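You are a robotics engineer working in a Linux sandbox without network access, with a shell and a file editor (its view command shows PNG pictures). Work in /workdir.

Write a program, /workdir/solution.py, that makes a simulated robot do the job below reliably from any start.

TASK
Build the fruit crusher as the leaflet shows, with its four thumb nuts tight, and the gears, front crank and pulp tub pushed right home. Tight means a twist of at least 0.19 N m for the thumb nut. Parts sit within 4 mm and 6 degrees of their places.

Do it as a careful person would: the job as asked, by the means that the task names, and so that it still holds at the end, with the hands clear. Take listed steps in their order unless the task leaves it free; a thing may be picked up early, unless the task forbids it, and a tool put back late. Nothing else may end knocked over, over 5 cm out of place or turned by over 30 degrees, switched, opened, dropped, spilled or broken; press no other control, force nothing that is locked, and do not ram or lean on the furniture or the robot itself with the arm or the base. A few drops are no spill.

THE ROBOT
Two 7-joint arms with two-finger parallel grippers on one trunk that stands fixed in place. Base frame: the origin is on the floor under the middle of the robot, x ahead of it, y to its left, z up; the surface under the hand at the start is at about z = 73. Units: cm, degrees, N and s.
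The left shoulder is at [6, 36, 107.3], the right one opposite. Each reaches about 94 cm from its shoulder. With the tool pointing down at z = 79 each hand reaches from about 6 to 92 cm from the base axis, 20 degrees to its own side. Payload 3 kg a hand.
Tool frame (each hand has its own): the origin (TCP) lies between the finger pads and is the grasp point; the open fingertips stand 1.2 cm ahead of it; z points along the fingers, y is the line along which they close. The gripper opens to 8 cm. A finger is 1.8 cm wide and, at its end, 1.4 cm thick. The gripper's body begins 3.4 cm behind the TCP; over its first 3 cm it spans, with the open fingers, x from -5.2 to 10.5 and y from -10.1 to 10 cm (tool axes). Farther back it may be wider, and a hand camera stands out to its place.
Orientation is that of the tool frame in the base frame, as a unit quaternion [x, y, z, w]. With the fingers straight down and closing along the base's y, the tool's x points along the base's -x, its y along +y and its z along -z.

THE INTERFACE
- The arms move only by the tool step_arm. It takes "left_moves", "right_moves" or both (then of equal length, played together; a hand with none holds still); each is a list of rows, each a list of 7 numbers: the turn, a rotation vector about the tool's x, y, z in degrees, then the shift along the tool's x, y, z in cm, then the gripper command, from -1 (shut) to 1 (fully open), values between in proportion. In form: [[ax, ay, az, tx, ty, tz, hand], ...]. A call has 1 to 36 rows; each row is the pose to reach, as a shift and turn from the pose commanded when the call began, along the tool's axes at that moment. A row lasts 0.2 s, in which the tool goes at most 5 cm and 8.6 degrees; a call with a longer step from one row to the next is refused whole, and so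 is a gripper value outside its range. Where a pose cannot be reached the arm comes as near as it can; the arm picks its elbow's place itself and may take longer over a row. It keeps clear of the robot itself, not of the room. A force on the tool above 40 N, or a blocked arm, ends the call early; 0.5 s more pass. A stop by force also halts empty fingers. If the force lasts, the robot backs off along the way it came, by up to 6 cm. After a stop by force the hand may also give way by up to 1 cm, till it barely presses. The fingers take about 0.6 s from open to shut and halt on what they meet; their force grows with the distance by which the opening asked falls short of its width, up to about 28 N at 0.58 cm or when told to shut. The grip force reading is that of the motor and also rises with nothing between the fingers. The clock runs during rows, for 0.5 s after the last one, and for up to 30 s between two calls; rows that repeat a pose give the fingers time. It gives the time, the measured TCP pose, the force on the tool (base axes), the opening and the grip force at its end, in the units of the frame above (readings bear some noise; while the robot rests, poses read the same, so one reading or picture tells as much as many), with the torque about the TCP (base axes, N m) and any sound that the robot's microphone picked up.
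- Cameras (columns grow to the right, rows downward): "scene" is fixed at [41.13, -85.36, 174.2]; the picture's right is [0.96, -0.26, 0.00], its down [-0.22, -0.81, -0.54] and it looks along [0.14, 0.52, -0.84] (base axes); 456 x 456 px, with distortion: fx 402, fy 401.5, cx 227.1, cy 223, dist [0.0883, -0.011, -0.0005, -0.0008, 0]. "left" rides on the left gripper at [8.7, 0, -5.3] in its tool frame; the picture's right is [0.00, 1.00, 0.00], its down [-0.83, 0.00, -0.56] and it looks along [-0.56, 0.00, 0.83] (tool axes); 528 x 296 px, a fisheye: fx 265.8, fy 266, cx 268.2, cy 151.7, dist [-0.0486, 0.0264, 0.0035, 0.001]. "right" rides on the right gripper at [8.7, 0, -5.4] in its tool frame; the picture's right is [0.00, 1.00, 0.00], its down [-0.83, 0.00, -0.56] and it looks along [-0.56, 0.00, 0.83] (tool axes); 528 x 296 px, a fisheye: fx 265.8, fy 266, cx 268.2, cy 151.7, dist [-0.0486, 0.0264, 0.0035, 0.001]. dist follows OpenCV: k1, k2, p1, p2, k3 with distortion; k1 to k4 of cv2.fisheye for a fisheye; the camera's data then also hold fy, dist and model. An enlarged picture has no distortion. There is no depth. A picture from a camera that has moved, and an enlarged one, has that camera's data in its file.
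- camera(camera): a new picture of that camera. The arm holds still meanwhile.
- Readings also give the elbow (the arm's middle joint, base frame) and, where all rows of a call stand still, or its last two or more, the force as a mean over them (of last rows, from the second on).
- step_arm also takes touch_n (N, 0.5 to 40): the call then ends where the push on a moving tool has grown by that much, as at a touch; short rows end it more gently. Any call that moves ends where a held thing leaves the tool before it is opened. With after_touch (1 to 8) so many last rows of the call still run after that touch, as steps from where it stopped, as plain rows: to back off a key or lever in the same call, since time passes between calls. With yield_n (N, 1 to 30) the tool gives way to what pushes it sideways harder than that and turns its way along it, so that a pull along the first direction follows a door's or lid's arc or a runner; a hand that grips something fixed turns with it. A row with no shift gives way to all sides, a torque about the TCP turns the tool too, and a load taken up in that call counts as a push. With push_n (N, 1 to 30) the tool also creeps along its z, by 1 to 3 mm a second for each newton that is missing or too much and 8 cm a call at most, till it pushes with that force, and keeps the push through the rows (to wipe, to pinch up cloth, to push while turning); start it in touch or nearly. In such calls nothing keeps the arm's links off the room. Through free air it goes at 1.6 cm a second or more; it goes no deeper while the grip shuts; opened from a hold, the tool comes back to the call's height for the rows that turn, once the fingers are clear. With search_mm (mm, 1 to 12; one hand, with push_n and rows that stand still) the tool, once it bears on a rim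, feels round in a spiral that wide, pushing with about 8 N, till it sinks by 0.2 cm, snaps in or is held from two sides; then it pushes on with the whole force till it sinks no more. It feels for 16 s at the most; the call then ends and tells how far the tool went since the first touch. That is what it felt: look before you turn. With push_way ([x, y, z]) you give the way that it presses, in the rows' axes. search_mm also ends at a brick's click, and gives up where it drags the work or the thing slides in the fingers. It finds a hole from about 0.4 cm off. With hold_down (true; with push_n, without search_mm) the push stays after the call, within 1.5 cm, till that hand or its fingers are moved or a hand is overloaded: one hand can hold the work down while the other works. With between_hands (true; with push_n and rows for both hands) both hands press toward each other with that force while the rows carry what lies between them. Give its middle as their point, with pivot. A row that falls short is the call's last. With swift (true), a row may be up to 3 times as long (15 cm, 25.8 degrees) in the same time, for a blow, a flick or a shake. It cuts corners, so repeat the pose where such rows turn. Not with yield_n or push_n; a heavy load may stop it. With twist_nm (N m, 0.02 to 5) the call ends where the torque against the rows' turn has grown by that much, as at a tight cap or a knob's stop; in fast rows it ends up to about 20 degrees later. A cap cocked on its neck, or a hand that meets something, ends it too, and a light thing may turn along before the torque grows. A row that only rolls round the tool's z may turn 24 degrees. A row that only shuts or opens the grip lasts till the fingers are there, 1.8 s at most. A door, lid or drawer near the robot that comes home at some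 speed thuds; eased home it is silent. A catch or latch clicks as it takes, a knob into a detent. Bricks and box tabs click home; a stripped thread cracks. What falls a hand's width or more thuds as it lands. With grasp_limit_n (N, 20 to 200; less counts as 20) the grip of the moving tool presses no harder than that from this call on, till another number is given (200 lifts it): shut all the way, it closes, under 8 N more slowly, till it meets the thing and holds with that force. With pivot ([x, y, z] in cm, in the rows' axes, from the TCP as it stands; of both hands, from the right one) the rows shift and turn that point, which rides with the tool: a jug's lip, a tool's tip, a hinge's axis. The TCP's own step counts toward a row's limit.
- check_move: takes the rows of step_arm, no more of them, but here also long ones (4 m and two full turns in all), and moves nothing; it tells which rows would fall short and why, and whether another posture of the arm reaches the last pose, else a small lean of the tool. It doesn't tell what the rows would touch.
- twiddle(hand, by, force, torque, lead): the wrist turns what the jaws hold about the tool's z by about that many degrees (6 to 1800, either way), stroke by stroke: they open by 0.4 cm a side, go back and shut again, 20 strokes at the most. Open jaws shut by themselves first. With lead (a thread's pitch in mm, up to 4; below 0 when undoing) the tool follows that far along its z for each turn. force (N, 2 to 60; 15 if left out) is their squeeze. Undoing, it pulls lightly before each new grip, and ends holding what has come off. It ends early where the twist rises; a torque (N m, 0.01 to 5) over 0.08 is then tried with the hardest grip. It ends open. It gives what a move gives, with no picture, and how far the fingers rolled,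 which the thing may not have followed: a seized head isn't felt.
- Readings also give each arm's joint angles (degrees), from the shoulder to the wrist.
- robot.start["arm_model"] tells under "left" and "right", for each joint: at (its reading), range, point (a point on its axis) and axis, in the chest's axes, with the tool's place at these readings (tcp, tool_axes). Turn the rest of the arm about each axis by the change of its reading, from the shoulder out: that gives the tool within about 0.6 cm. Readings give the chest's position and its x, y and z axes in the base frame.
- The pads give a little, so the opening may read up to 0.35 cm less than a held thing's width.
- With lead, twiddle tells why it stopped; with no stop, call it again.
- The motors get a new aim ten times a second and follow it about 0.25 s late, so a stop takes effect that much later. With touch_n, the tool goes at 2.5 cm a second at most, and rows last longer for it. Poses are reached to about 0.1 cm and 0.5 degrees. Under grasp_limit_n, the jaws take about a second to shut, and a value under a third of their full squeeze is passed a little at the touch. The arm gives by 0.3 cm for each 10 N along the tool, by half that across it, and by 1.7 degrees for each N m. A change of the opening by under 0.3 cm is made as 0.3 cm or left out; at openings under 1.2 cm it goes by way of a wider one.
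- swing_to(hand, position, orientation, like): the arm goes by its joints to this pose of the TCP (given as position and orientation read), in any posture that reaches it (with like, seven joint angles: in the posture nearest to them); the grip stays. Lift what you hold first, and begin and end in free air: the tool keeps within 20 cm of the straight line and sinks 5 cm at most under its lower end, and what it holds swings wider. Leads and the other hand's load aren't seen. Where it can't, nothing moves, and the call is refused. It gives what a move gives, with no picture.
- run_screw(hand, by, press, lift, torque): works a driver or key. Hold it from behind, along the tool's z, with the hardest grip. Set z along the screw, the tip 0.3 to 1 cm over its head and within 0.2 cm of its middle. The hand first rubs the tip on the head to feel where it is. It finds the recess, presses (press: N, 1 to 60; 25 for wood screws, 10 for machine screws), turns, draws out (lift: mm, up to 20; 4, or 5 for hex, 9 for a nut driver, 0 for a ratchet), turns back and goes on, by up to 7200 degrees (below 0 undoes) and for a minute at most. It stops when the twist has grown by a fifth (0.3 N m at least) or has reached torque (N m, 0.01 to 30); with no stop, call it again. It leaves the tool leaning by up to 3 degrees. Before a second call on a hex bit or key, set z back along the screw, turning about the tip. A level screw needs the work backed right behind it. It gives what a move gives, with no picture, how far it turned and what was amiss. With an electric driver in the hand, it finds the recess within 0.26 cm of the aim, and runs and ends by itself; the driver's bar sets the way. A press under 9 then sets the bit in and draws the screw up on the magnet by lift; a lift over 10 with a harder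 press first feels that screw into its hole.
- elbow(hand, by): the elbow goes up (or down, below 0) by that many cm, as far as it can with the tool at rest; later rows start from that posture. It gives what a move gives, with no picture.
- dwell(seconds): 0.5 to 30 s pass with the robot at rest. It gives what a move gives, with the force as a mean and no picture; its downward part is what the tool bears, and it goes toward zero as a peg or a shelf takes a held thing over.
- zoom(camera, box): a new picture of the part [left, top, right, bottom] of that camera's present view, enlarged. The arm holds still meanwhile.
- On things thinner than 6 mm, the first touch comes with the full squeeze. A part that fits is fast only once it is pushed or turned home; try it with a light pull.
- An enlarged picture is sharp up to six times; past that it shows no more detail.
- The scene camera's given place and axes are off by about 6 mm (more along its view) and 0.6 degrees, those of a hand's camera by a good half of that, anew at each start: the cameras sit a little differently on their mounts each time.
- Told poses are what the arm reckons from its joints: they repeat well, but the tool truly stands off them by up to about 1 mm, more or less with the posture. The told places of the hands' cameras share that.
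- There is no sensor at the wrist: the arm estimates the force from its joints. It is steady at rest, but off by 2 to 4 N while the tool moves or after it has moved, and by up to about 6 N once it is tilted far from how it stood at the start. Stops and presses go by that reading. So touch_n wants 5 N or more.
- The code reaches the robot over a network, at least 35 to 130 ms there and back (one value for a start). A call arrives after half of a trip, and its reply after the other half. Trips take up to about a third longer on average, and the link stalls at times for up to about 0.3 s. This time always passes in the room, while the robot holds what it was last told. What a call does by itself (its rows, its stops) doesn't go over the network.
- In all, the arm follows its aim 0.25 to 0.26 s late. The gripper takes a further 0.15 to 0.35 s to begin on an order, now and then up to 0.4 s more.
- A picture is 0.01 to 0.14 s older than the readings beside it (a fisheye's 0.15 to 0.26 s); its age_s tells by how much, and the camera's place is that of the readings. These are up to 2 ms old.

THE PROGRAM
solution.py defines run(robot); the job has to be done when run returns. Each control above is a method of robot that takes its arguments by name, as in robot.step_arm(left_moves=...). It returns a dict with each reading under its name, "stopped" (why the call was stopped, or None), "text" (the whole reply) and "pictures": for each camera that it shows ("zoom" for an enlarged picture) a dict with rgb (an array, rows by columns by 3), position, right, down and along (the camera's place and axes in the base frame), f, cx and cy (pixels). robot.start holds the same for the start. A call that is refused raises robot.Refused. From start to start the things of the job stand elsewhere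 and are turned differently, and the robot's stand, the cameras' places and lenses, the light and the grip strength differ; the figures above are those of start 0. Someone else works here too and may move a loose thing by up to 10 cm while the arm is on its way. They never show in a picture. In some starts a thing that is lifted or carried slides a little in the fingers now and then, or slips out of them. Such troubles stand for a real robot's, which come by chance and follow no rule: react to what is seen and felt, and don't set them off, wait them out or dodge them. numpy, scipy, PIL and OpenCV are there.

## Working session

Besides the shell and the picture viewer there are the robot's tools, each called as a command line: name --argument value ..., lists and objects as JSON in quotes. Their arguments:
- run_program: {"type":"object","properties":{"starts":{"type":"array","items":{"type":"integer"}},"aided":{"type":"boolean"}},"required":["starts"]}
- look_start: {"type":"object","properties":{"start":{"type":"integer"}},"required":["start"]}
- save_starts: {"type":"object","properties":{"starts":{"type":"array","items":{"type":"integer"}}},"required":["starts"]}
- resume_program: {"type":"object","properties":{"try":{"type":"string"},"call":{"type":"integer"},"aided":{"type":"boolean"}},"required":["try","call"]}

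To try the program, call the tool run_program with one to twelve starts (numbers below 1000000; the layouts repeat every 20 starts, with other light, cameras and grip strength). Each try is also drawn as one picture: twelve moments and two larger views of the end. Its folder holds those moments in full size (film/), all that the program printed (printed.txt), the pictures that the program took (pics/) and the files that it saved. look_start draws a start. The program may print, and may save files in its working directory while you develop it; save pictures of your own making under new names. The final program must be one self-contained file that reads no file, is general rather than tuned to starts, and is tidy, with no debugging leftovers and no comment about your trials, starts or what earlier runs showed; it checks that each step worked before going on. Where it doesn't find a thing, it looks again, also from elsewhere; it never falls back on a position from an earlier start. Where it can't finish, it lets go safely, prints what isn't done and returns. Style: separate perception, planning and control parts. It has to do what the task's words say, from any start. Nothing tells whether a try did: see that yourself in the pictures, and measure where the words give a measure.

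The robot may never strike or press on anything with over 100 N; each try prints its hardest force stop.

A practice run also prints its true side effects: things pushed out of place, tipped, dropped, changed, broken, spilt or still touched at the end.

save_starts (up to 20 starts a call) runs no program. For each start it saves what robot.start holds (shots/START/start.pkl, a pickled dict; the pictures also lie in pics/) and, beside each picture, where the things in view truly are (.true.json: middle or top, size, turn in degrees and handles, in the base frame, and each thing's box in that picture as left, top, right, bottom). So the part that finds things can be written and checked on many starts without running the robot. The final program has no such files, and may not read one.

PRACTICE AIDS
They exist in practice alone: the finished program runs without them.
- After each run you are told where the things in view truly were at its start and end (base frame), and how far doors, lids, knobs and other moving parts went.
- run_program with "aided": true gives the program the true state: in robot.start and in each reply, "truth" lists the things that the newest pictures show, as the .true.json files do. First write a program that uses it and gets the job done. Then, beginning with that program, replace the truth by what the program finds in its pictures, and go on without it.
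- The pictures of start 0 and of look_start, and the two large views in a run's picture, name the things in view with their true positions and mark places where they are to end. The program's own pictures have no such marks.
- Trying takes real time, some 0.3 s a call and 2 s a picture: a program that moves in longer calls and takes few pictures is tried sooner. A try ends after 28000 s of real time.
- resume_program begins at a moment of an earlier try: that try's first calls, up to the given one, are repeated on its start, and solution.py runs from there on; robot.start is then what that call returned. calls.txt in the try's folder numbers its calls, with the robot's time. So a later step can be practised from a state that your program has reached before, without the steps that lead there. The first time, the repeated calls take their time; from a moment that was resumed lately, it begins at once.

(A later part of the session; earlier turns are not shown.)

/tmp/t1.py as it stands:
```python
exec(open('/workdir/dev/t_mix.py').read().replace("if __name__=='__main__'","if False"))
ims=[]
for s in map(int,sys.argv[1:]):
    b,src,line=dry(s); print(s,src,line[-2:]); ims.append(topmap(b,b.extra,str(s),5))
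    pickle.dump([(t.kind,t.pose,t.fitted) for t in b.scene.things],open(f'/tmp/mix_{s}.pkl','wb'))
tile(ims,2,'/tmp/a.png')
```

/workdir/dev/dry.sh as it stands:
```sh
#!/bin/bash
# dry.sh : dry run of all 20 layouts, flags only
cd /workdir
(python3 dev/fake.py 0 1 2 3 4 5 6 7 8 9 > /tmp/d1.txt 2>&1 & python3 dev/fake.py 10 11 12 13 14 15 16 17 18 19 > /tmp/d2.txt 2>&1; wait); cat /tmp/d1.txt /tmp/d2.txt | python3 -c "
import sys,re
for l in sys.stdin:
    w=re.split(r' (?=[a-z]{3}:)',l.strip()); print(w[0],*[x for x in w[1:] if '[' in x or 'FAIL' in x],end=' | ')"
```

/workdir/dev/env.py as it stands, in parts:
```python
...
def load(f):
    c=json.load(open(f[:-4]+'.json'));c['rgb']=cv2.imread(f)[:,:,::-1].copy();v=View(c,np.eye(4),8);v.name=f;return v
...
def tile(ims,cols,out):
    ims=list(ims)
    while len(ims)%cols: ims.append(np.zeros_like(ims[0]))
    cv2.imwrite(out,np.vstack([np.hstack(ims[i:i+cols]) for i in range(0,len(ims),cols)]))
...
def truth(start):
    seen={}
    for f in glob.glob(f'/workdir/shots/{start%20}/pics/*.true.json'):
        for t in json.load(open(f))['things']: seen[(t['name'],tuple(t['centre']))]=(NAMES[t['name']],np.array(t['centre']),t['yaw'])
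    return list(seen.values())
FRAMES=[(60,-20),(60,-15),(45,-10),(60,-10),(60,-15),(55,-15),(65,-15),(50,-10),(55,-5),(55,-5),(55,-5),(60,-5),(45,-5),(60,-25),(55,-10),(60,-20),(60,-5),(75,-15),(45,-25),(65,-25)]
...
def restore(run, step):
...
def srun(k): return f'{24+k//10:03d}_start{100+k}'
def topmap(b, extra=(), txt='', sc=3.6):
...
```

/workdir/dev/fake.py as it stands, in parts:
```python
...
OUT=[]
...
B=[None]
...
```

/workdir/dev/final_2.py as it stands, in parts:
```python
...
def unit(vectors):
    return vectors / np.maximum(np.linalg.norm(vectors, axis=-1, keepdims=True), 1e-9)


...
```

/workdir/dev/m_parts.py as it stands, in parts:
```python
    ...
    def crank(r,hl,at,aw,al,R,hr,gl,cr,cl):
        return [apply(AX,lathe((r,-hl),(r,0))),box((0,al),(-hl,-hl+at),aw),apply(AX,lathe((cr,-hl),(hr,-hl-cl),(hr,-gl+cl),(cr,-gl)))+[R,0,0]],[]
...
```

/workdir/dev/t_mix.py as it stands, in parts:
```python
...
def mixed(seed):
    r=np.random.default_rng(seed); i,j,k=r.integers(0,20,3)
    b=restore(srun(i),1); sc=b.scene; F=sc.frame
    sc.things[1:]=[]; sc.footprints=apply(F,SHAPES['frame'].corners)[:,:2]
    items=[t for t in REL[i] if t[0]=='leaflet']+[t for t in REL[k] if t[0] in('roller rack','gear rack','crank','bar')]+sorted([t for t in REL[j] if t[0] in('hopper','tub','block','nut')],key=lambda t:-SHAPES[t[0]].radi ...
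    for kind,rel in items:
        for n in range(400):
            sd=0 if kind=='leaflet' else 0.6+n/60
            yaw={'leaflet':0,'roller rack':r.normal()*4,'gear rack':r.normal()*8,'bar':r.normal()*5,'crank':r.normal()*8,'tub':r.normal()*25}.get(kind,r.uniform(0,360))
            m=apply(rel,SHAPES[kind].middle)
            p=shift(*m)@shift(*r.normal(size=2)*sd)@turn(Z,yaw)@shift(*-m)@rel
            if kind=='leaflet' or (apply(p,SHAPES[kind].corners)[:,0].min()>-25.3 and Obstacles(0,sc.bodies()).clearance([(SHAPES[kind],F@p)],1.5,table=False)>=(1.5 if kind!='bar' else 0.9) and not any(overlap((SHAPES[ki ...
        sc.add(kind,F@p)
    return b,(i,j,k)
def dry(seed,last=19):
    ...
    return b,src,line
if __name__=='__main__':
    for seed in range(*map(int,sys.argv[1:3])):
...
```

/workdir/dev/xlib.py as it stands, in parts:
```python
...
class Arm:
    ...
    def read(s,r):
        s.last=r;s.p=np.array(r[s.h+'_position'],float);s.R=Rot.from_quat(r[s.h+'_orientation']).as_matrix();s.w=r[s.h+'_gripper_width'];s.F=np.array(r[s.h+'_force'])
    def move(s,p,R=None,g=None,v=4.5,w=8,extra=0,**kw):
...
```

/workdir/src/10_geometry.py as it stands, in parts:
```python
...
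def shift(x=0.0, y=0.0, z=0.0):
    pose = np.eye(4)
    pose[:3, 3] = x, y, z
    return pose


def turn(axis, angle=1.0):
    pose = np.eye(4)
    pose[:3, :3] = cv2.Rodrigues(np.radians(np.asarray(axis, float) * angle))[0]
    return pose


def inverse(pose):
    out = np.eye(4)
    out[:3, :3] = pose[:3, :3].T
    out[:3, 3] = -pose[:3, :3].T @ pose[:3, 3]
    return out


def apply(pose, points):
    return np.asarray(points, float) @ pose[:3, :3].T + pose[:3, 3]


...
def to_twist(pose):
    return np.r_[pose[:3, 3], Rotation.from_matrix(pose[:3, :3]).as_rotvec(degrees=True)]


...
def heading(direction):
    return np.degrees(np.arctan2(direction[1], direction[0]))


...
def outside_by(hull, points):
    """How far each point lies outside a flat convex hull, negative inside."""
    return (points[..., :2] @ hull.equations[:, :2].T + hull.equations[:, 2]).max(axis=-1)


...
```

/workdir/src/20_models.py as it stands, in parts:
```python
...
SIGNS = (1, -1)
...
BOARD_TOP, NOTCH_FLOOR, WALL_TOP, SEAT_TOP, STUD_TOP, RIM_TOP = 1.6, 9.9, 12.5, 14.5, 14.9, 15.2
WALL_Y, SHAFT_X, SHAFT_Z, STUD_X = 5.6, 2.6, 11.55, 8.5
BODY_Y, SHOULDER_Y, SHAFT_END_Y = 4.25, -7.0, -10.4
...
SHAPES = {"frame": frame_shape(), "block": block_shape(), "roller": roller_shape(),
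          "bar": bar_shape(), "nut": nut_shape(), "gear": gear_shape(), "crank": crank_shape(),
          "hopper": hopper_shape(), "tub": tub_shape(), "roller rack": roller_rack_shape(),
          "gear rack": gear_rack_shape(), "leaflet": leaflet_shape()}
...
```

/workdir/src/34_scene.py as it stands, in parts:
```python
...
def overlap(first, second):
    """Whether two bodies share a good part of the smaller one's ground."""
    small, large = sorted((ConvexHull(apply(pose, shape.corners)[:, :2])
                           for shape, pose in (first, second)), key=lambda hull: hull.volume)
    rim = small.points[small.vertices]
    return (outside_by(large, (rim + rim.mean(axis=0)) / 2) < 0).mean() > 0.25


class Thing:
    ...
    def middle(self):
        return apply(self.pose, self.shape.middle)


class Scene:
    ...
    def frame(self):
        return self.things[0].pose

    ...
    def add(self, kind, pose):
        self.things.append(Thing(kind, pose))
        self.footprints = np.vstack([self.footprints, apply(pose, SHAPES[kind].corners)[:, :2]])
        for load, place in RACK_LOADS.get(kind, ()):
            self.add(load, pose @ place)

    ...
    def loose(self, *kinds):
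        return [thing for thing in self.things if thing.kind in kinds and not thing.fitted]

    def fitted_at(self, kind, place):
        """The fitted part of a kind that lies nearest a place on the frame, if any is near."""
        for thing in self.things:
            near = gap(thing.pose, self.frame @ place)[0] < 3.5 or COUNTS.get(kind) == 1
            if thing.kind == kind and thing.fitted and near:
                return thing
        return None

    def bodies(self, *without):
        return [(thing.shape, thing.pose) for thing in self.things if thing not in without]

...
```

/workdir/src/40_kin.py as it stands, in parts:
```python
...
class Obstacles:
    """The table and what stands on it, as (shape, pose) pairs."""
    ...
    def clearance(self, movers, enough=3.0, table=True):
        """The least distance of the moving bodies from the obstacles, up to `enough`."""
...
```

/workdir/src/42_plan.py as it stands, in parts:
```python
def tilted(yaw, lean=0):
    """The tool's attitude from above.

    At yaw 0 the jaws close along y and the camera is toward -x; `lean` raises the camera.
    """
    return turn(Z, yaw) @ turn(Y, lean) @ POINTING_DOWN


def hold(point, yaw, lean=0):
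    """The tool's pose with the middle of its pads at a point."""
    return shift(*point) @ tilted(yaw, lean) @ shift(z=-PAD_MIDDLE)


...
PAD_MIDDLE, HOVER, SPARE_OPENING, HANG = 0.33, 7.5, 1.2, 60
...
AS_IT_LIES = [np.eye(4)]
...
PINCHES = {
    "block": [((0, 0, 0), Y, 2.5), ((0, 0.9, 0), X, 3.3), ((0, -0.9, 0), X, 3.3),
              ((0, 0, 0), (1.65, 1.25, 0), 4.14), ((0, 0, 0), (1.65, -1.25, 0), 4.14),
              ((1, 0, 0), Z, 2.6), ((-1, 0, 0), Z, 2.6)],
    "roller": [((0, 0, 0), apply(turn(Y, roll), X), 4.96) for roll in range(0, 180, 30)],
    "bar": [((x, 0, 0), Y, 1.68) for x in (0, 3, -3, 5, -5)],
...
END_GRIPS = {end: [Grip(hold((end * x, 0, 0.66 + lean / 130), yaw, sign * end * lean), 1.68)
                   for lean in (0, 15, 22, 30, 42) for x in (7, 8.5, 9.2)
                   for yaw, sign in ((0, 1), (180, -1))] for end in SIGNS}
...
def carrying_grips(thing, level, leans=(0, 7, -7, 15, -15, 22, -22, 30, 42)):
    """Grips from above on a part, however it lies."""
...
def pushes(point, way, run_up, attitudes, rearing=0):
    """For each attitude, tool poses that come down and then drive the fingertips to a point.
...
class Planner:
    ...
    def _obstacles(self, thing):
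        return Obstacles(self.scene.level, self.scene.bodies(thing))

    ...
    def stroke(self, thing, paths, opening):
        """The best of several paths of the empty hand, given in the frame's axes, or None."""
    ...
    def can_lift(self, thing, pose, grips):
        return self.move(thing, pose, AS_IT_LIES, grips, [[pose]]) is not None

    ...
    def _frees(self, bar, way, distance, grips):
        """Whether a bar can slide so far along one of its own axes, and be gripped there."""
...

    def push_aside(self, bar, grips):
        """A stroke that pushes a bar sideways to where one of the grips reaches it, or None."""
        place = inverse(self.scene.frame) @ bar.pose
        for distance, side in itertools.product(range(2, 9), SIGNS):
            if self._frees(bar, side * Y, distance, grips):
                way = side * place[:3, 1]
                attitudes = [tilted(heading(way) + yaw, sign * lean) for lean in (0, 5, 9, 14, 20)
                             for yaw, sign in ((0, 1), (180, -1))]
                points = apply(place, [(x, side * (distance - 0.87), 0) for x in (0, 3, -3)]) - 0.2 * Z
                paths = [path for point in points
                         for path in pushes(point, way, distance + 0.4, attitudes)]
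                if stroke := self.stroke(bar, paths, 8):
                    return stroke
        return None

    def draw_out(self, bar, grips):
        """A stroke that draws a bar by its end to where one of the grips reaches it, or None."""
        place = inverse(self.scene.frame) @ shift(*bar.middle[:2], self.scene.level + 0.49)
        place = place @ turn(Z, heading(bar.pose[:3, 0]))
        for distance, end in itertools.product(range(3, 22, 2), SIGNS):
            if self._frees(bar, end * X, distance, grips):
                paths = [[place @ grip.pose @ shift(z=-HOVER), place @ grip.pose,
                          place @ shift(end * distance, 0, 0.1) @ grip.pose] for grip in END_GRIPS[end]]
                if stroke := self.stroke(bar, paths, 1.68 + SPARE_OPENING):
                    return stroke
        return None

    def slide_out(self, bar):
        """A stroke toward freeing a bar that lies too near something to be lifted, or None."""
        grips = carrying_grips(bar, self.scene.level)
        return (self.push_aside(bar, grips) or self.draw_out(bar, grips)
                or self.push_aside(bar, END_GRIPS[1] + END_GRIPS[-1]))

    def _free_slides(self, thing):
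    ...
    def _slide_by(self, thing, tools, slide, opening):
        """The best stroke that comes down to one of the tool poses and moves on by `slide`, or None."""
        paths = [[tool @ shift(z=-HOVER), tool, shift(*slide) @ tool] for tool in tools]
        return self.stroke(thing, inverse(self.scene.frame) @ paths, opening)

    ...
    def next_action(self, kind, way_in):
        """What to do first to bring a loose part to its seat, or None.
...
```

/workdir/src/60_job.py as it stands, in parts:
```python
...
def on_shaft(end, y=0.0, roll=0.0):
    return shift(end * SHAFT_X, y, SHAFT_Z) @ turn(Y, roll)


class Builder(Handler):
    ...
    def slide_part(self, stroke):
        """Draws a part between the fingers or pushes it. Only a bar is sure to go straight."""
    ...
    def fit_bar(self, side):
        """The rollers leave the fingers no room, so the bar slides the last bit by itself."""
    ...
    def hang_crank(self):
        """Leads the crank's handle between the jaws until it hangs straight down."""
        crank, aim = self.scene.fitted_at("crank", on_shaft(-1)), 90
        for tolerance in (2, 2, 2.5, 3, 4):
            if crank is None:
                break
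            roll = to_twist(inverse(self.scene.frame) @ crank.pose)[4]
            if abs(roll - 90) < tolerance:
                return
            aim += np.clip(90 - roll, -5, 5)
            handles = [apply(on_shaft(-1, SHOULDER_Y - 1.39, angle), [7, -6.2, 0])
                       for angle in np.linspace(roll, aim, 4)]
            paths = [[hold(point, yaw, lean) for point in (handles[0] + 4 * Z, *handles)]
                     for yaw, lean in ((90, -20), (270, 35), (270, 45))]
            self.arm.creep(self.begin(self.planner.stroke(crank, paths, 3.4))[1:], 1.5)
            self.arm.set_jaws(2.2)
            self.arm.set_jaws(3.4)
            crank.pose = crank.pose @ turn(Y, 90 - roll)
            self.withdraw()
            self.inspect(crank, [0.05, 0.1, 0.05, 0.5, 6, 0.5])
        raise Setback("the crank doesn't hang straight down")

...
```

View /tmp/a.png

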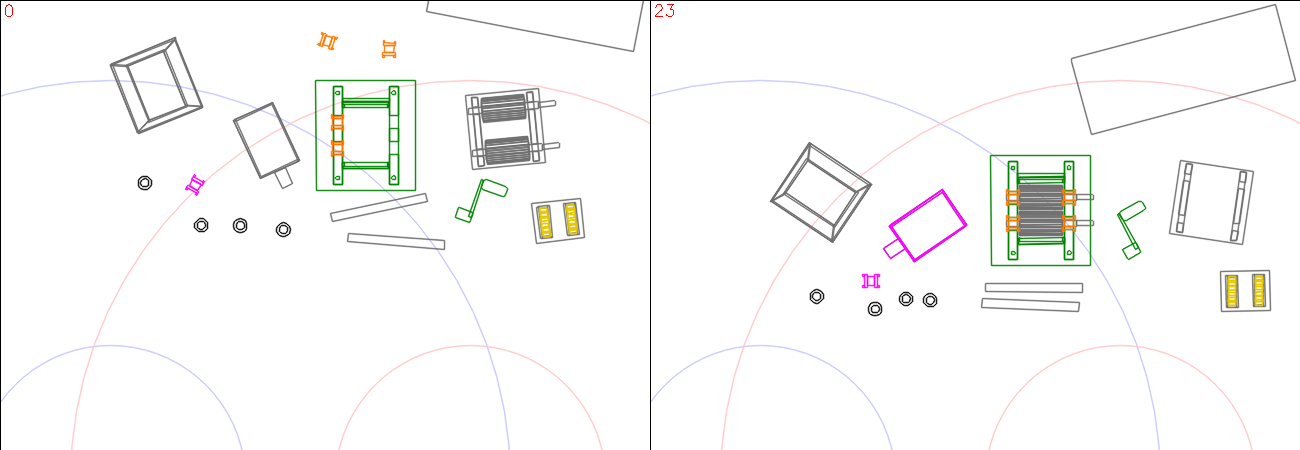

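```bash
cd /workdir && cat > /tmp/t2.py <<'EOF'
exec(open('/workdir/dev/env.py').read())
for k in range(20):
    b=restore(srun(k),1); T=[t for t in b.scene.things if t.kind not in('roller','gear')]
    def flat(t): return apply(t.pose,t.shape.corners)[:,:2]
    gaps=[]
    for a,c in itertools.combinations(T,2):
        ha,hc=ConvexHull(flat(a)),ConvexHull(flat(c))
        g=max(outside_by(ha,apply(c.pose,c.shape.points)).min(),outside_by(hc,apply(a.pose,a.shape.points)).min())
        gaps.append((round(float(g),1),a.kind[:5],c.kind[:5]))
    reach=max((round(min(np.linalg.norm((t.middle-a.kinematics.shoulder)[:2]) for a in (b.left,b.right))),t.kind) for t in b.scene.things if t.kind in PINCHES)
    print(k,FRAMES[k],sorted(gaps)[:3],[g[0] for g in gaps if g[1:]==('bar','bar')],reach)
EOF
python3 /tmp/t2.py; cat /tmp/m2.txt | cut -c1-200
```

```text
0 (60, -20) [(1.8, 'frame', 'tub'), (2.2, 'frame', 'block'), (2.2, 'tub', 'block')] [11.4] (77, 'block')
1 (60, -15) [(0.4, 'frame', 'bar'), (1.9, 'bar', 'bar'), (2.3, 'hoppe', 'nut')] [1.9] (73, 'tub')
2 (45, -10) [(0.7, 'frame', 'block'), (1.7, 'bar', 'bar'), (2.0, 'frame', 'bar')] [1.7] (54, 'tub')
3 (60, -10) [(-0.9, 'nut', 'nut'), (0.5, 'frame', 'block'), (1.9, 'tub', 'block')] [6.6] (74, 'block')
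4 (60, -15) [(1.7, 'block', 'nut'), (2.3, 'block', 'block'), (2.6, 'block', 'nut')] [6.7] (71, 'tub')
5 (55, -15) [(1.8, 'frame', 'block'), (2.2, 'nut', 'nut'), (3.0, 'frame', 'tub')] [7.1] (65, 'tub')
6 (65, -15) [(2.1, 'bar', 'crank'), (2.2, 'hoppe', 'tub'), (2.7, 'bar', 'bar')] [2.7] (74, 'hopper')
7 (50, -10) [(2.2, 'nut', 'nut'), (3.1, 'frame', 'tub'), (3.2, 'block', 'nut')] [14.1] (68, 'block')
8 (55, -5) [(2.0, 'bar', 'bar'), (2.7, 'bar', 'block'), (3.2, 'frame', 'tub')] [2.0] (67, 'hopper')
9 (55, -5) [(0.5, 'frame', 'bar'), (2.5, 'block', 'nut'), (3.4, 'bar', 'nut')] [12.6] (65, 'tub')
10 (55, -5) [(0.7, 'frame', 'bar'), (2.6, 'bar', 'crank'), (2.6, 'tub', 'nut')] [2.7] (62, 'hopper')
11 (60, -5) [(2.0, 'hoppe', 'block'), (2.0, 'hoppe', 'block'), (3.2, 'bar', 'nut')] [7.2] (65, 'tub')
12 (45, -5) [(3.2, 'block', 'nut'), (3.4, 'hoppe', 'block'), (3.7, 'frame', 'tub')] [9.7] (67, 'block')
13 (60, -25) [(1.6, 'block', 'nut'), (1.9, 'bar', 'crank'), (1.9, 'nut', 'nut')] [12.1] (65, 'roller')
14 (55, -10) [(-0.9, 'nut', 'nut'), (1.0, 'frame', 'block'), (1.8, 'bar', 'bar')] [1.8] (61, 'hopper')
15 (60, -20) [(0.7, 'frame', 'bar'), (2.9, 'rolle', 'gear '), (3.1, 'frame', 'block')] [6.8] (69, 'tub')
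16 (60, -5) [(2.3, 'frame', 'nut'), (2.5, 'bar', 'bar'), (2.5, 'rolle', 'crank')] [2.5] (81, 'block')
17 (75, -15) [(0.6, 'frame', 'block'), (2.1, 'frame', 'tub'), (2.6, 'block', 'nut')] [13.4] (85, 'hopper')
18 (45, -25) [(2.9, 'frame', 'bar'), (2.9, 'frame', 'block'), (3.0, 'bar', 'bar')] [3.0] (59, 'block')
19 (65, -25) [(1.1, 'frame', 'tub'), (1.8, 'frame', 'block'), (2.2, 'bar', 'bar')] [2.2] (79, 'hopper')
40 (60, -5) 18s
41 (60, -25) 39s
42 (60, -15) 33s
43 (55, -5) 64s
44 (60, -25) 33s
```

```bash
cd /workdir && pkill -f t_mix.py; python3 - <<'EOF'
p='dev/t_mix.py'
s=open(p).read()
a=s[s.index("            if kind=='leaflet' or (apply"):s.index("        sc.add(kind,F@p)")]
b='''            body=[(SHAPES[kind],F@p)]; m=apply(F@p,SHAPES[kind].middle)
            reach=min(np.linalg.norm((m-a.kinematics.shoulder)[:2]) for a in (b.left,b.right))
            if kind=='leaflet' or (apply(p,SHAPES[kind].corners)[:,0].min()>-25.3 and reach<(86 if kind=='hopper' else 82)
                and Obstacles(0,sc.bodies()[1:]).clearance(body,2,table=False)>=1.7 and Obstacles(0,sc.bodies()[:1]).clearance(body,2,table=False)>=0.5
                and not any(overlap(body[0],o) for o in sc.bodies())): break
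'''
open(p,'w').write(s.replace(a,b))
EOF
(nohup python3 dev/t_mix.py 100 200 > /tmp/m2.txt 2>&1 &); (nohup python3 dev/t_mix.py 200 300 > /tmp/m3.txt 2>&1 &)
cat > /tmp/t3.py <<'EOF'
exec(open('/workdir/dev/env.py').read())
for run in (srun(3),srun(14),'049_start263','041_start234'):
    b=restore(run,1); print(run,[t.middle.round(1).tolist() for t in b.scene.loose('nut')])
print([c.tolist() for k,c,y in truth(3) if k=='nut'],[c.tolist() for k,c,y in truth(14) if k=='nut'])
EOF
python3 /tmp/t3.py
```

```text
024_start103 [[43.5, 26.6, 74.6], [43.5, 26.6, 74.6], [52.3, 29.3, 74.6], [48.3, 17.6, 74.6]]
025_start114 [[41.8, 35.5, 74.7], [35.6, 16.0, 74.6], [43.8, 14.4, 74.6], [43.8, 14.4, 74.6]]
049_start263 [[43.2, 26.8, 74.5], [48.0, 17.7, 74.6], [52.1, 29.4, 74.5], [48.9, 5.4, 74.6]]
041_start234 [[35.6, 15.9, 74.6], [43.8, 14.3, 74.6], [41.7, 35.5, 74.5], [50.3, 15.3, 74.7]]
[[52.2, 29.4, 74.6], [43.4, 26.7, 74.6], [48.2, 17.7, 74.6]] [[41.7, 35.6, 74.6], [43.7, 14.3, 74.6], [35.6, 16.0, 74.6]]
```

```bash
cd /workdir && sed -n 65,70p src/20_models.py && sleep 540; cat /tmp/m2.txt /tmp/m3.txt | cut -c1-220
```

```text
def bar_shape():
    holes = [(ring(0.5, face * 0.49, 20) + [end * STUD_X, 0, 0], face * Z)
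             for end in SIGNS for face in SIGNS]
    return Shape([box(9.7, 0.84, 0.49)], holes, step=0.2)


100 (60, -20) 34s
101 (65, -15) 43s 4blo:L3.1>,R2.3>,[unreach 1/19END],[unreach 1/1END],L4.0~,R-1.9
102 (55, -5) 28s
103 (60, -5) 18s
104 (55, -10) 25s
105 (55, -15) 24s
106 (55, -5) 42s 8bar:FAIL(no bar can be brought to its place)
107 (45, -10) 15s 4blo:FAIL(no block can be brought to its place)
108 (60, -20) 50s
109 (60, -5) 30s
110 (60, -5) 61s
111 (55, -5) 40s
112 (60, -10) 38s 8bar:L0.3>,R3.8~,[jump j5 63],R-1.5
113 (55, -15) 51s
114 (60, -10) 35s
200 (60, -20) 38s 8bar:R8.4,[jump j5 97],[jump j5 91]
201 (55, -15) 49s
202 (60, -10) 46s
203 (65, -15) 32s
204 (55, -10) 37s
205 (55, -5) 27s
206 (55, -5) 27s 4blo:L4.0~,[jump j5 66],[jump j5 72],R-1.8
207 (45, -10) 41s 4blo:L3.6~,[jump j5 73],[jump j5 65],R-1.4
208 (75, -15) 37s 2blo:R2.4,[unreach 1/12]
209 (55, -10) 40s
210 (55, -15) 18s
211 (60, -10) 18s
212 (60, -20) 45s
213 (60, -10) 50s
214 (60, -20) 25s
```

```bash
cd /workdir && pgrep -fa t_mix; cmp solution.py dev/final_2.py; cat /tmp/m2.txt /tmp/m3.txt | wc -l; cat /tmp/m2.txt /tmp/m3.txt | grep FAIL | cut -c1-200; python3 /tmp/t1.py 106 107
```

```text
40
106 (55, -5) 42s 8bar:FAIL(no bar can be brought to its place)
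107 (45, -10) 15s 4blo:FAIL(no block can be brought to its place)
215 (75, -15) 50s 2blo:L-1.9,[unreach 2/13END],[unreach 1/8] 4blo:L1.6~,FAIL(no block can be brought to its place)
106 (np.int64(10), np.int64(19), np.int64(8)) ['7bar:L1.7', '8bar:FAIL(no bar can be brought to its place)']
107 (np.int64(2), np.int64(12), np.int64(18)) ['3blo:L5.8', '4blo:FAIL(no block can be brought to its place)']
```

View /tmp/a.png

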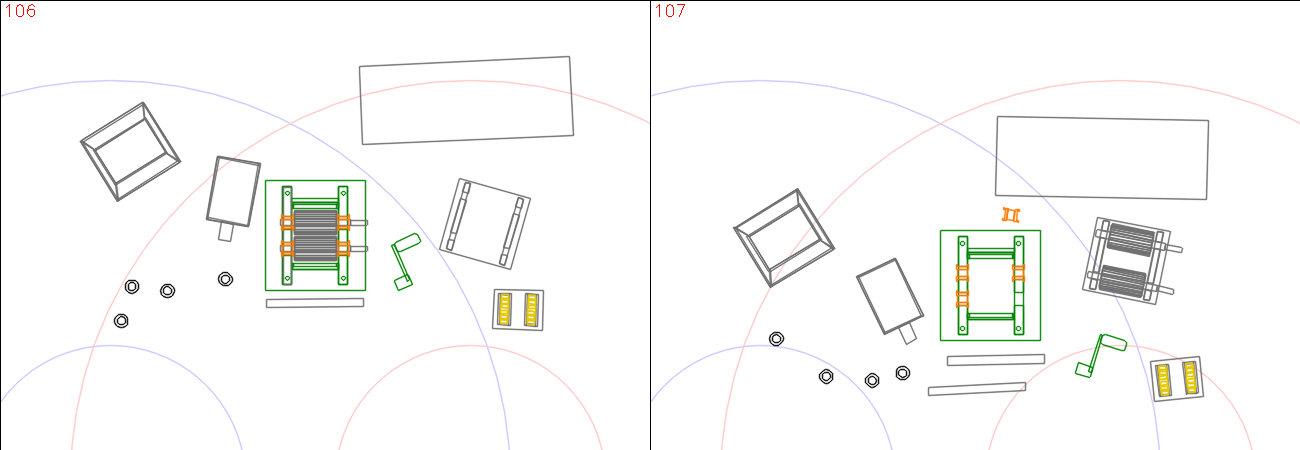

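```bash
cd /workdir && python3 - <<'EOF'
p='src/42_plan.py'
s=open(p).read()
a=s[s.index("    def push_aside(self, bar, grips):"):s.index("    def draw_out(self, bar, grips):")]
b='''    def push_out(self, bar, grips, axis):
        """A stroke that pushes a bar along an axis to where one of the grips reaches it, or None.

        Its side is pushed with the jaws wide open, its end with them shut.
        """
        place, half = inverse(self.scene.frame) @ bar.pose, (bar.shape.corners @ axis).max()
        spots, opening = ((0, 3, -3), 8) if axis is Y else ((0,), 0)
        for distance, side in itertools.product(range(2, 9), SIGNS):
            if self._frees(bar, side * axis, distance, grips):
                way = place[:3, :3] @ (side * axis)
                attitudes = [tilted(heading(way) + yaw, sign * lean) for lean in (0, 5, 9, 14, 20)
                             for yaw, sign in ((0, 1), (180, -1))]
                points = apply(place, np.outer(spots, X)) + (distance - half) * way - 0.2 * Z
                paths = [path for point in points
                         for path in pushes(point, way, distance + 0.4, attitudes)]
                if stroke := self.stroke(bar, paths, opening):
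                    return stroke
        return None

'''
s=s.replace(a,b)
a='''        grips = carrying_grips(bar, self.scene.level)
        return (self.push_aside(bar, grips) or self.draw_out(bar, grips)
                or self.push_aside(bar, END_GRIPS[1] + END_GRIPS[-1]))
'''
b='''        grips, ends = carrying_grips(bar, self.scene.level), END_GRIPS[1] + END_GRIPS[-1]
        return (self.push_out(bar, grips, Y) or self.draw_out(bar, grips)
                or self.push_out(bar, ends, Y) or self.push_out(bar, ends, X))
'''
assert s.count(a)==1
open(p,'w').write(s.replace(a,b))
EOF
grep -rn push_aside src dev/*.py | grep -v final_; time python3 /tmp/t1.py 106 215; cat /tmp/m2.txt /tmp/m3.txt | wc -l; cat /tmp/m2.txt /tmp/m3.txt | grep FAIL | cut -c1-200
```

```text
106 (np.int64(10), np.int64(19), np.int64(8)) ['7bar:L1.7', '8bar:FAIL(no bar can be brought to its place)']
215 (np.int64(17), np.int64(18), np.int64(4)) ['3blo:L5.8~,R0.3', '4blo:L1.6~,FAIL(no block can be brought to its place)']
48
106 (55, -5) 42s 8bar:FAIL(no bar can be brought to its place)
107 (45, -10) 15s 4blo:FAIL(no block can be brought to its place)
122 (75, -15) 72s 3blo:FAIL(no block can be brought to its place)
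215 (75, -15) 50s 2blo:L-1.9,[unreach 2/13END],[unreach 1/8] 4blo:L1.6~,FAIL(no block can be brought to its place)
real	2m42.315s
user	1m49.091s
sys	0m0.119s
```

View /tmp/a.png

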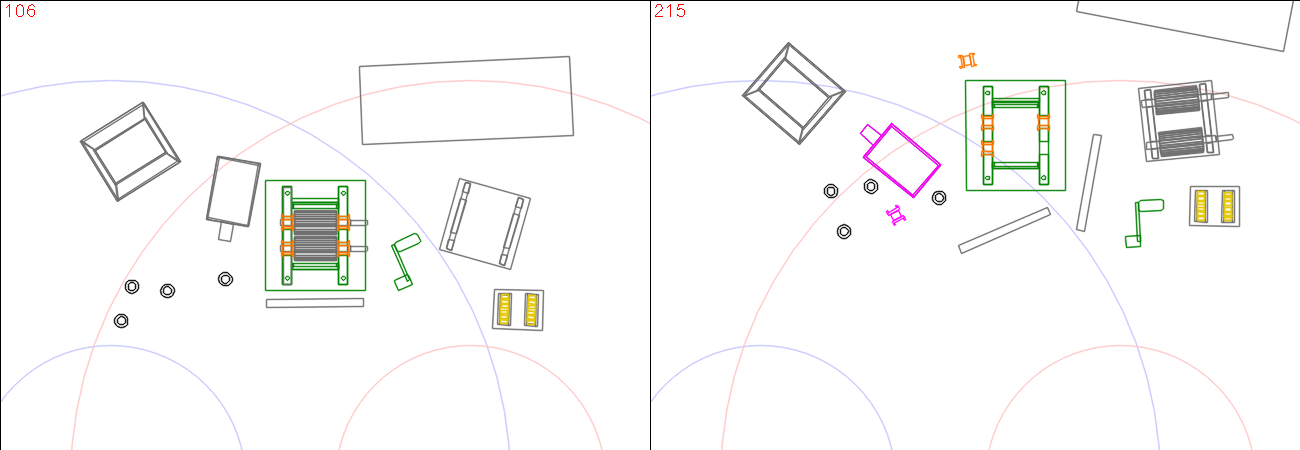

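```bash
cd /workdir && python3 - <<'EOF'
p='src/42_plan.py'
s=open(p).read()
old=open('dev/final_2.py').read()
aside=old[old.index("    def push_aside(self, bar, grips):"):old.index("    def draw_out(self, bar, grips):")]
a=s[s.index("    def push_out(self, bar, grips, axis):"):s.index("    def draw_out(self, bar, grips):")]
b=aside+'''    def push_along(self, bar, grips):
        """A stroke that pushes a bar by its end to where one of the grips reaches it, or None."""
        for distance, end in itertools.product(range(3, 16, 2), SIGNS):
            if self._frees(bar, end * X, distance, grips):
                way = unit(end * bar.pose[:3, 0] * [1, 1, 0])
                behind = [*(bar.middle - 11.6 * way)[:2], self.scene.level + 1.25]
                tools = [hold(behind, heading(way) + yaw, lean)
                         for lean in SLIDING_LEANS for yaw in (90, 270)]
                if stroke := self._slide_by(bar, tools, (distance + 0.4) * way, 0):
                    return stroke
        return None

'''
s=s.replace(a,b)
a='''        return (self.push_out(bar, grips, Y) or self.draw_out(bar, grips)
                or self.push_out(bar, ends, Y) or self.push_out(bar, ends, X))
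'''
b='''        return (self.push_aside(bar, grips) or self.draw_out(bar, grips)
                or self.push_aside(bar, ends) or self.push_along(bar, ends))
'''
assert s.count(a)==1
open(p,'w').write(s.replace(a,b))
EOF
cat src/*.py | grep -v '#D$' | diff dev/final_2.py - ; cat /tmp/m2.txt /tmp/m3.txt | wc -l; cat /tmp/m2.txt /tmp/m3.txt | grep FAIL | cut -c1-200; sed -i 's/line\[-2:\]/line[-2:],[x for x in line if "bar" in x]/' /tmp/t1.py; time python3 /tmp/t1.py 106 122
```

```text
1569a1570,1581
>     def push_along(self, bar, grips):
>         """A stroke that pushes a bar by its end to where one of the grips reaches it, or None."""
>         for distance, end in itertools.product(range(3, 16, 2), SIGNS):
>             if self._frees(bar, end * X, distance, grips):
>                 way = unit(end * bar.pose[:3, 0] * [1, 1, 0])
>                 behind = [*(bar.middle - 11.6 * way)[:2], self.scene.level + 1.25]
>                 tools = [hold(behind, heading(way) + yaw, lean)
>                          for lean in SLIDING_LEANS for yaw in (90, 270)]
>                 if stroke := self._slide_by(bar, tools, (distance + 0.4) * way, 0):
>                     return stroke
>         return None
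> 
1584c1596
<         grips = carrying_grips(bar, self.scene.level)
---
>         grips, ends = carrying_grips(bar, self.scene.level), END_GRIPS[1] + END_GRIPS[-1]
1586c1598
<                 or self.push_aside(bar, END_GRIPS[1] + END_GRIPS[-1]))
---
>                 or self.push_aside(bar, ends) or self.push_along(bar, ends))
197
106 (55, -5) 42s 8bar:FAIL(no bar can be brought to its place)
107 (45, -10) 15s 4blo:FAIL(no block can be brought to its place)
122 (75, -15) 72s 3blo:FAIL(no block can be brought to its place)
125 (55, -5) 67s 5rol:R6.3,[jump j5 86],[jump j5 76] 16dow:FAIL(the hand can't get at the part)
146 (75, -15) 73s 4blo:FAIL(no block can be brought to its place)
159 (75, -15) 33s 4blo:FAIL(no block can be brought to its place)
164 (60, -5) 32s 16dow:FAIL(the hand can't get at the part)
168 (50, -10) 27s 16dow:FAIL(the hand can't get at the part)
215 (75, -15) 50s 2blo:L-1.9,[unreach 2/13END],[unreach 1/8] 4blo:L1.6~,FAIL(no block can be brought to its place)
225 (75, -15) 108s 2blo:L3.8~,L-0.1,[unreach 2/17END],[unreach 1/9] 4blo:FAIL(no block can be brought to its place)
231 (60, -15) 18s 16dow:FAIL(the hand can't get at the part)
294 (45, -10) 14s 4blo:FAIL(no block can be brought to its place)
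106 (np.int64(10), np.int64(19), np.int64(8)) ['7bar:L1.7', "8bar:R1.8>,sR1.8,R2.4>,sR2.4,R0.2>,sR0.2,[jump j5 114],[jump j5 110],R2.4>,sR2.4,R0.2>,sR0.2,[jump j5 114],[jump j5 110],R2.4>,sR2.4,R0.2>,sR0.2,[jump j5 114],[jump j5 110],R2.4>,sR2.4,FAIL(the bar can't be taken up the right way)"] ['7bar:L1.7', "8bar:R1.8>,sR1.8,R2.4>,sR2.4,R0.2>,sR0.2,[jump j5 114],[jump j5 110],R2.4>,sR2.4,R0.2>,sR0.2,[jump j5 114],[jump j5 110],R2.4>,sR2.4,R0.2>,sR0.2,[jump j5 114],[jump j5 110],R2.4>,sR2.4,FAIL(the bar can't be taken up the right way)"]
122 (np.int64(17), np.int64(16), np.int64(3)) ['2blo:R0.8', '3blo:FAIL(no block can be brought to its place)'] []
real	3m41.548s
user	3m40.591s
sys	0m0.100s
```

```bash
cd /workdir && cat > /tmp/t4.py <<'EOF'
exec(open('/workdir/dev/t_mix.py').read().replace("if __name__=='__main__'","if False"))
def save(b,name): pickle.dump(([(t.kind,t.pose,t.fitted) for t in b.scene.things],b.scene.footprints,b.scene.level,[dict(a.__dict__,robot=None) for a in (b.left,b.right)],b.arm.side),open(f'/tmp/{name}.pkl','wb'))
seed,n=map(int,sys.argv[1:3])
b,src,line=dry(seed,n); save(b,f'mix{seed}_{n}')
EOF
cat > /tmp/ld.py <<'EOF'
exec(open('/workdir/dev/t_mix.py').read().replace("if __name__=='__main__'","if False"))
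def ld(seed,n):
    b,_=mixed(seed); b.__class__=Dry; B[0]=b; b.extra=[]
    things,b.scene.footprints,b.scene.level,arms,side=pickle.load(open(f'/tmp/mix{seed}_{n}.pkl','rb'))
    b.scene.things=[]
    for k,p,f in things: t=Thing(k,p); t.fitted=f; b.scene.things.append(t)
    for a,d in zip((b.left,b.right),arms): a.__dict__.update(d)
    b.arm=getattr(b,side); return b
EOF
(python3 /tmp/t4.py 106 8; python3 /tmp/t4.py 164 16; python3 /tmp/t4.py 168 16) & (python3 /tmp/t4.py 125 16; python3 /tmp/t4.py 231 16); wait
cat > /tmp/t5.py <<'EOF'
exec(open('/tmp/ld.py').read())
ims=[]
for seed in (125,164,168,231):
    b=ld(seed,16); ims.append(topmap(b,[],str(seed),3.6)); crank=b.scene.fitted_at('crank',on_shaft(-1))
    roll=to_twist(inverse(b.scene.frame)@crank.pose)[4]; print(seed,round(roll))
    for yaw,lean in ((90,-20),(270,35),(270,45)):
        h=[apply(on_shaft(-1,SHOULDER_Y-1.39,a),[7,-6.2,0]) for a in np.linspace(roll,95,4)]
        print('  ',yaw,lean,why(b,crank,[b.scene.frame@hold(p,yaw,lean) for p in (h[0]+4*Z,*h)],3.4))
tile(ims,2,'/tmp/a.png')
EOF
python3 /tmp/t5.py
```

```text
125 80
   90 -20 l[-20 -19 -19 -18 -18] r[40 40 40 40 40] fin-roller rack:-0.1
   270 35 l[-99 -99 -99 -99 -99] r[40 40 40 40 39] fin-roller rack:0.0
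   270 45 l[-99 -99 -99 -99 -99] r[39 36 35 34 34] fin-roller rack:0.0
164 80
   90 -20 l[-99 -99 -99 -99 -99] r[40 40 40 40 40] fin-roller rack:-0.2
   270 35 l[-99 -99 -99 -99 -99] r[40 40 40 40 40] fin-roller rack:-0.1
   270 45 l[-99 -99 -99 -99 -99] r[40 40 40 39 39] fin-roller rack:-0.1
168 80
   90 -20 l[-16 -16 -15 -15 -14] r[40 40 40 40 40] fin-roller rack:-0.3
   270 35 l[-99 -99 -99 -99 -99] r[40 40 39 38 37] fin-roller rack:-0.3
   270 45 l[-99 -99 -99 -99 -99] r[40 37 36 36 35] fin-roller rack:-0.3
231 80
   90 -20 l[-99 -99 -99 -99 -99] r[40 40 40 40 40] fin-roller rack:-0.3
   270 35 l[-99 -99 -99 -99 -99] r[40 40 40 40 40] fin-roller rack:-0.3
   270 45 l[-99 -99 -99 -99 -99] r[40 40 40 40 40] fin-roller rack:-0.3
```

View /tmp/a.png

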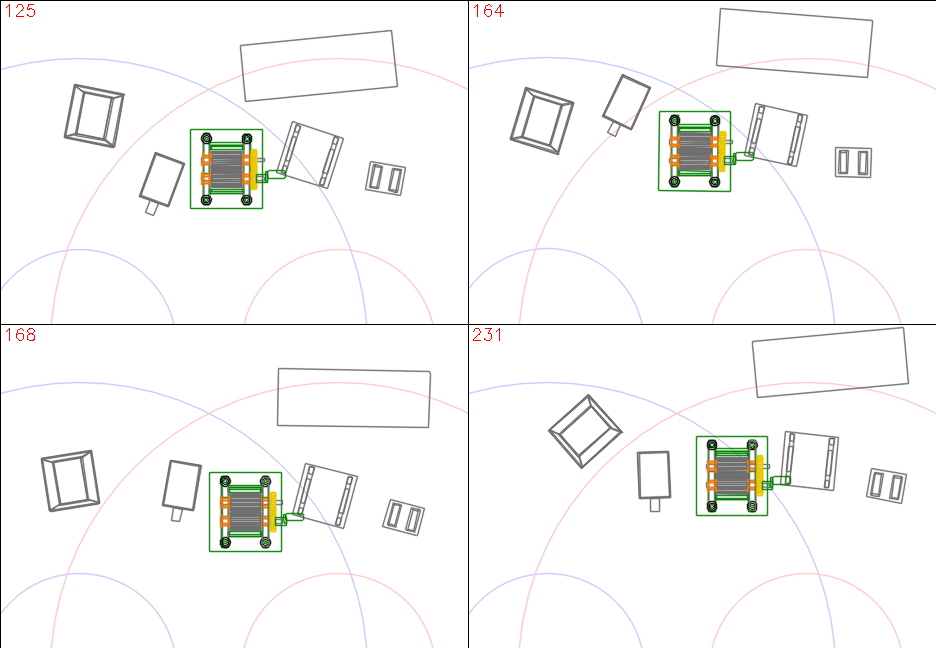

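```bash
cd /workdir && python3 - <<'EOF'
p='src/60_job.py'
s=open(p).read()
a='''            paths = [[hold(point, yaw, lean) for point in (handles[0] + 4 * Z, *handles)]
                     for yaw, lean in ((90, -20), (270, 35), (270, 45))]
'''
b='''            paths = [[hold(point + lift * Z, yaw, lean) for point in (handles[0] + 4 * Z, *handles)]
                     for lift in (0, 0.55) for yaw, lean in ((90, -20), (270, 35), (270, 45))]
'''
assert s.count(a)==1
open(p,'w').write(s.replace(a,b))
EOF
cat > /tmp/t6.py <<'EOF'
exec(open('/tmp/ld.py').read())
for seed in (125,164,168,231):
    b=ld(seed,16); OUT.clear()
    try: b.hang_crank()
    except Setback as e: OUT.append(str(e))
    print(seed,OUT)
b=ld(106,8); P=b.planner; bar=b.scene.loose('bar')[0]
seat=shift(0,-WALL_Y,WALL_TOP+.5); goal=[b.scene.frame@shift(z=4.5)@seat,b.scene.frame@shift(z=1.4)@seat]
for n in range(3):
    st=P.next_action('bar',goal); print(type(st).__name__,st.opening,(st.path[2]-st.path[1])[:3,3].round(1)); b.slide_part(st)
    print(' bar',apply(inverse(b.scene.frame),bar.middle).round(1))
    grips=carrying_grips(bar,b.scene.level); ob=P._obstacles(bar)
    for end in SIGNS:
        print('  end',end,P.can_lift(bar,bar.pose,END_GRIPS[end]),[(d,round(float(ob.clearance([(bar.shape,bar.pose@shift(end*(d+.5)))],1,False)),1),round(float(outside_by(b.scene.ground,apply(bar.pose@shift(end*(d+.5)),bar.shape.corners)).max()),1),int(P.can_lift(bar,bar.pose@shift(end*(d-.5)),grips))) for d in range(3,22,3)])
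EOF
python3 /tmp/t6.py
```

```text
125 []
164 []
168 []
231 []
Stroke 0 [ 0.  -3.4 -0. ]
 bar [-13.3  -2.7   0.4]
  end 1 True [(3, 1.0, -6.9, 0), (6, 1.0, -6.7, 1), (9, 1.0, -6.6, 1), (12, 1.0, -6.4, 1), (15, 1.0, -6.2, 1), (18, 1.0, -6.0, 1), (21, 1.0, -5.8, 1)]
  end -1 False [(3, 1.0, -6.7, 0), (6, 1.0, -6.6, 0), (9, 1.0, -6.5, 0), (12, 1.0, -6.3, 1), (15, 1.0, -6.2, 1), (18, 1.0, -6.1, 1), (21, 0.8, -6.0, 1)]
Stroke 0 [ 0.  -3.4 -0. ]
 bar [-13.3  -5.7   0.4]
  end 1 True [(3, 1.0, -6.7, 1), (6, 1.0, -6.6, 1), (9, 1.0, -6.4, 1), (12, 1.0, -6.2, 1), (15, 1.0, -6.0, 1), (18, 1.0, -5.8, 1), (21, -0.6, -5.7, 1)]
  end -1 False [(3, 1.0, -6.9, 0), (6, 1.0, -6.7, 0), (9, 1.0, -6.6, 0), (12, 1.0, -6.5, 0), (15, 1.0, -6.3, 1), (18, 1.0, -6.2, 1), (21, 1.0, -6.1, 1)]
Stroke 0 [-0.   3.4  0. ]
 bar [-13.3  -2.7   0.4]
  end 1 True [(3, 1.0, -6.9, 0), (6, 1.0, -6.7, 1), (9, 1.0, -6.6, 1), (12, 1.0, -6.4, 1), (15, 1.0, -6.2, 1), (18, 1.0, -6.0, 1), (21, 1.0, -5.8, 1)]
  end -1 False [(3, 1.0, -6.7, 0), (6, 1.0, -6.6, 0), (9, 1.0, -6.5, 0), (12, 1.0, -6.3, 1), (15, 1.0, -6.2, 1), (18, 1.0, -6.1, 1), (21, 0.8, -6.0, 1)]
```

```bash
cd /workdir && cat > /tmp/t7.py <<'EOF'
exec(open('/tmp/ld.py').read())
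b=ld(106,8); P=b.planner; bar=b.scene.loose('bar')[0]
seat=shift(0,-WALL_Y,WALL_TOP+.5); goal=[b.scene.frame@shift(z=4.5)@seat,b.scene.frame@shift(z=1.4)@seat]
b.slide_part(P.next_action('bar',goal))
m=P.move(bar,bar.pose,AS_IT_LIES,END_GRIPS[1],[[bar.pose]]); print(m.arm.side,m.cost,to_twist(m.grip.pose).round(1),bar.pose.round(2))
place=shift(*bar.middle[:2],b.scene.level+.49)@turn(Z,heading(bar.pose[:3,0]))
for g in END_GRIPS[1][::2]+END_GRIPS[1][1::2][-6:]:
    print(to_twist(g.pose)[:3].round(1),g.pose[:3,2].round(2),why(b,bar,[place@g.pose@shift(z=-HOVER),place@g.pose,place@shift(3.5,0,.1)@g.pose,place@shift(7,0,.1)@g.pose],2.88))
EOF
python3 /tmp/t7.py
```

```text
right 1.2768659155190343 [   9.3   -0.     1.1 -178.5    0.    23.5] [[ 0.01  1.    0.   41.57]
 [-1.    0.01 -0.   -7.93]
 [-0.   -0.    1.   73.51]
 [ 0.    0.    0.    1.  ]]
[7. 0. 1.] [ 0.  0. -1.] l[40 40 40 40] r[6 6 6 6] fin-frame:-0.7 palm-frame:-0.1 palm-roller:-0.3 wrist-frame:-0.4 fin-crank:-0.7
[8.5 0.  1. ] [ 0.  0. -1.] l[40 40 40 40] r[6 6 6 6] palm-roller:-0.3 fin-crank:-0.3
[9.2 0.  1. ] [ 0.  0. -1.] l[40 40 40 40] r[6 6 6 6] palm-roller:-0.3 fin-crank:-0.1
[7.1 0.  1.1] [-0.26  0.   -0.97] l[40 40 40 40] r[37 34 33 34] fin-frame:-0.7 palm-roller:0.1 fin-crank:-0.7
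[8.6 0.  1.1] [-0.26  0.   -0.97] l[40 40 40 39] r[39 33 33 34] fin-frame:0.2 fin-crank:-0.4
[9.3 0.  1.1] [-0.26  0.   -0.97] l[40 40 40 37] r[40 33 34 35] fin-crank:-0.2
[7.1 0.  1.1] [-0.37  0.   -0.93] l[40 40 40 35] r[40 23 25 27] fin-frame:-0.7 fin-crank:-0.7
[8.6 0.  1.1] [-0.37  0.   -0.93] l[40 40 40 28] r[40 24 26 29] fin-frame:0.1 fin-crank:-0.4
[9.3 0.  1.1] [-0.37  0.   -0.93] l[40 40 39 24] r[40 24 26 29] fin-crank:-0.2
[7.2 0.  1.2] [-0.5   0.   -0.87] l[38 40 36 19] r[34 17 20 24] fin-frame:-0.7 fin-crank:-0.6
[8.7 0.  1.2] [-0.5   0.   -0.87] l[32 40 29  6] r[35 19 22 26] fin-frame:0.1 fin-crank:-0.4
[9.4 0.  1.2] [-0.5   0.   -0.87] l[29 40 26 -6] r[36 19 23 27] fin-crank:-0.3
[7.2 0.  1.2] [-0.67  0.   -0.74] l[ -6  30   9 -99] r[28 15 19 24] fin-frame:-0.7 wrist-crank:0.0 fin-crank:-0.6
[8.7 0.  1.2] [-0.67  0.   -0.74] l[-99  23 -99 -99] r[30 16 21 26] fin-frame:0.1 fin-crank:-0.3
[9.4 0.  1.2] [-0.67  0.   -0.74] l[-99  19 -99 -99] r[31 17 22 27] fin-crank:-0.4
[ 7.2 -0.   1.2] [-0.5   0.   -0.87] l[-9 -8 -8 -9] r[34 17 20 24] fin-frame:-0.7 wrist-table:0.4 fin-crank:-0.6
[ 8.7 -0.   1.2] [-0.5   0.   -0.87] l[ -9  -8  -8 -10] r[35 19 22 26] fin-frame:0.1 wrist-table:0.4 fin-crank:-0.4
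[ 9.4 -0.   1.2] [-0.5   0.   -0.87] l[ -9  -8  -8 -10] r[36 19 23 27] wrist-table:0.4 fin-crank:-0.3
[ 7.2 -0.   1.2] [-0.67  0.   -0.74] l[-12  -8 -10 -99] r[28 15 19 24] fin-frame:-0.7 wrist-table:-2.0 fin-crank:-0.6
[ 8.7 -0.   1.2] [-0.67  0.   -0.74] l[-99  -8 -99 -99] r[30 16 21 26] fin-frame:0.1 wrist-table:-2.0 fin-crank:-0.3
[ 9.4 -0.   1.2] [-0.67  0.   -0.74] l[-99  -9 -99 -99] r[31 17 22 27] wrist-table:-2.0 fin-crank:-0.4
```

```bash
cd /workdir && python3 - <<'EOF'
p='src/42_plan.py'
s=open(p).read()
a='''        return (self.push_aside(bar, grips) or self.draw_out(bar, grips)
                or self.push_aside(bar, ends) or self.push_along(bar, ends))
'''
b='''        stroke = self.push_aside(bar, grips) or self.draw_out(bar, grips)
        if stroke or self.can_lift(bar, bar.pose, ends):
            return stroke
        return self.push_aside(bar, ends) or self.push_along(bar, ends)
'''
assert s.count(a)==1
open(p,'w').write(s.replace(a,b))
EOF
cat > /tmp/t8.py <<'EOF'
exec(open('/tmp/ld.py').read())
b=ld(106,8); OUT.clear()
try: b.fit_bar(-1)
except Setback as e: OUT.append(str(e))
print(OUT)
EOF
python3 /tmp/t8.py; cat /tmp/d1.txt /tmp/d2.txt > /tmp/d_old.txt; dev/dry.sh; echo; cat /tmp/d1.txt /tmp/d2.txt | sed -E 's/ [0-9]+s / /' > /tmp/n.txt; sed -E 's/ [0-9]+s / /' /tmp/d_old.txt | diff - /tmp/n.txt | cut -c1-260
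```

```text
['R1.8>', 'sR1.8', 'R1.9>', 'L4.0']
0 27s | 1 16s | 2 32s | 3 24s | 4 28s | 5 29s | 6 25s | 7 30s dow:[hit -0.1@0/8] | 8 17s | 9 23s | 10 46s | 11 37s | 12 34s gea:R4.3~,[unreach 1/11],[jump j3 67],[unreach 3/7],[jump j3 68],[unreach 1/18],R2.2,sR1.3 dow:[hit -0.1@0/8] | 13 22s bar:R10.0,[jump j5 77],[jump j5 66] | 14 31s | 15 29s bar:R0.7>,R4.4~,[unreach 4/15],[jump j5 82],[jump j5 68],R-0.9 | 16 22s | 17 29s | 18 29s bar:L0.9>,sL0.9,L5.9,[det 5 0] tub:L1.9,[det 0 7],sL1.6 | 19 14s | 
```

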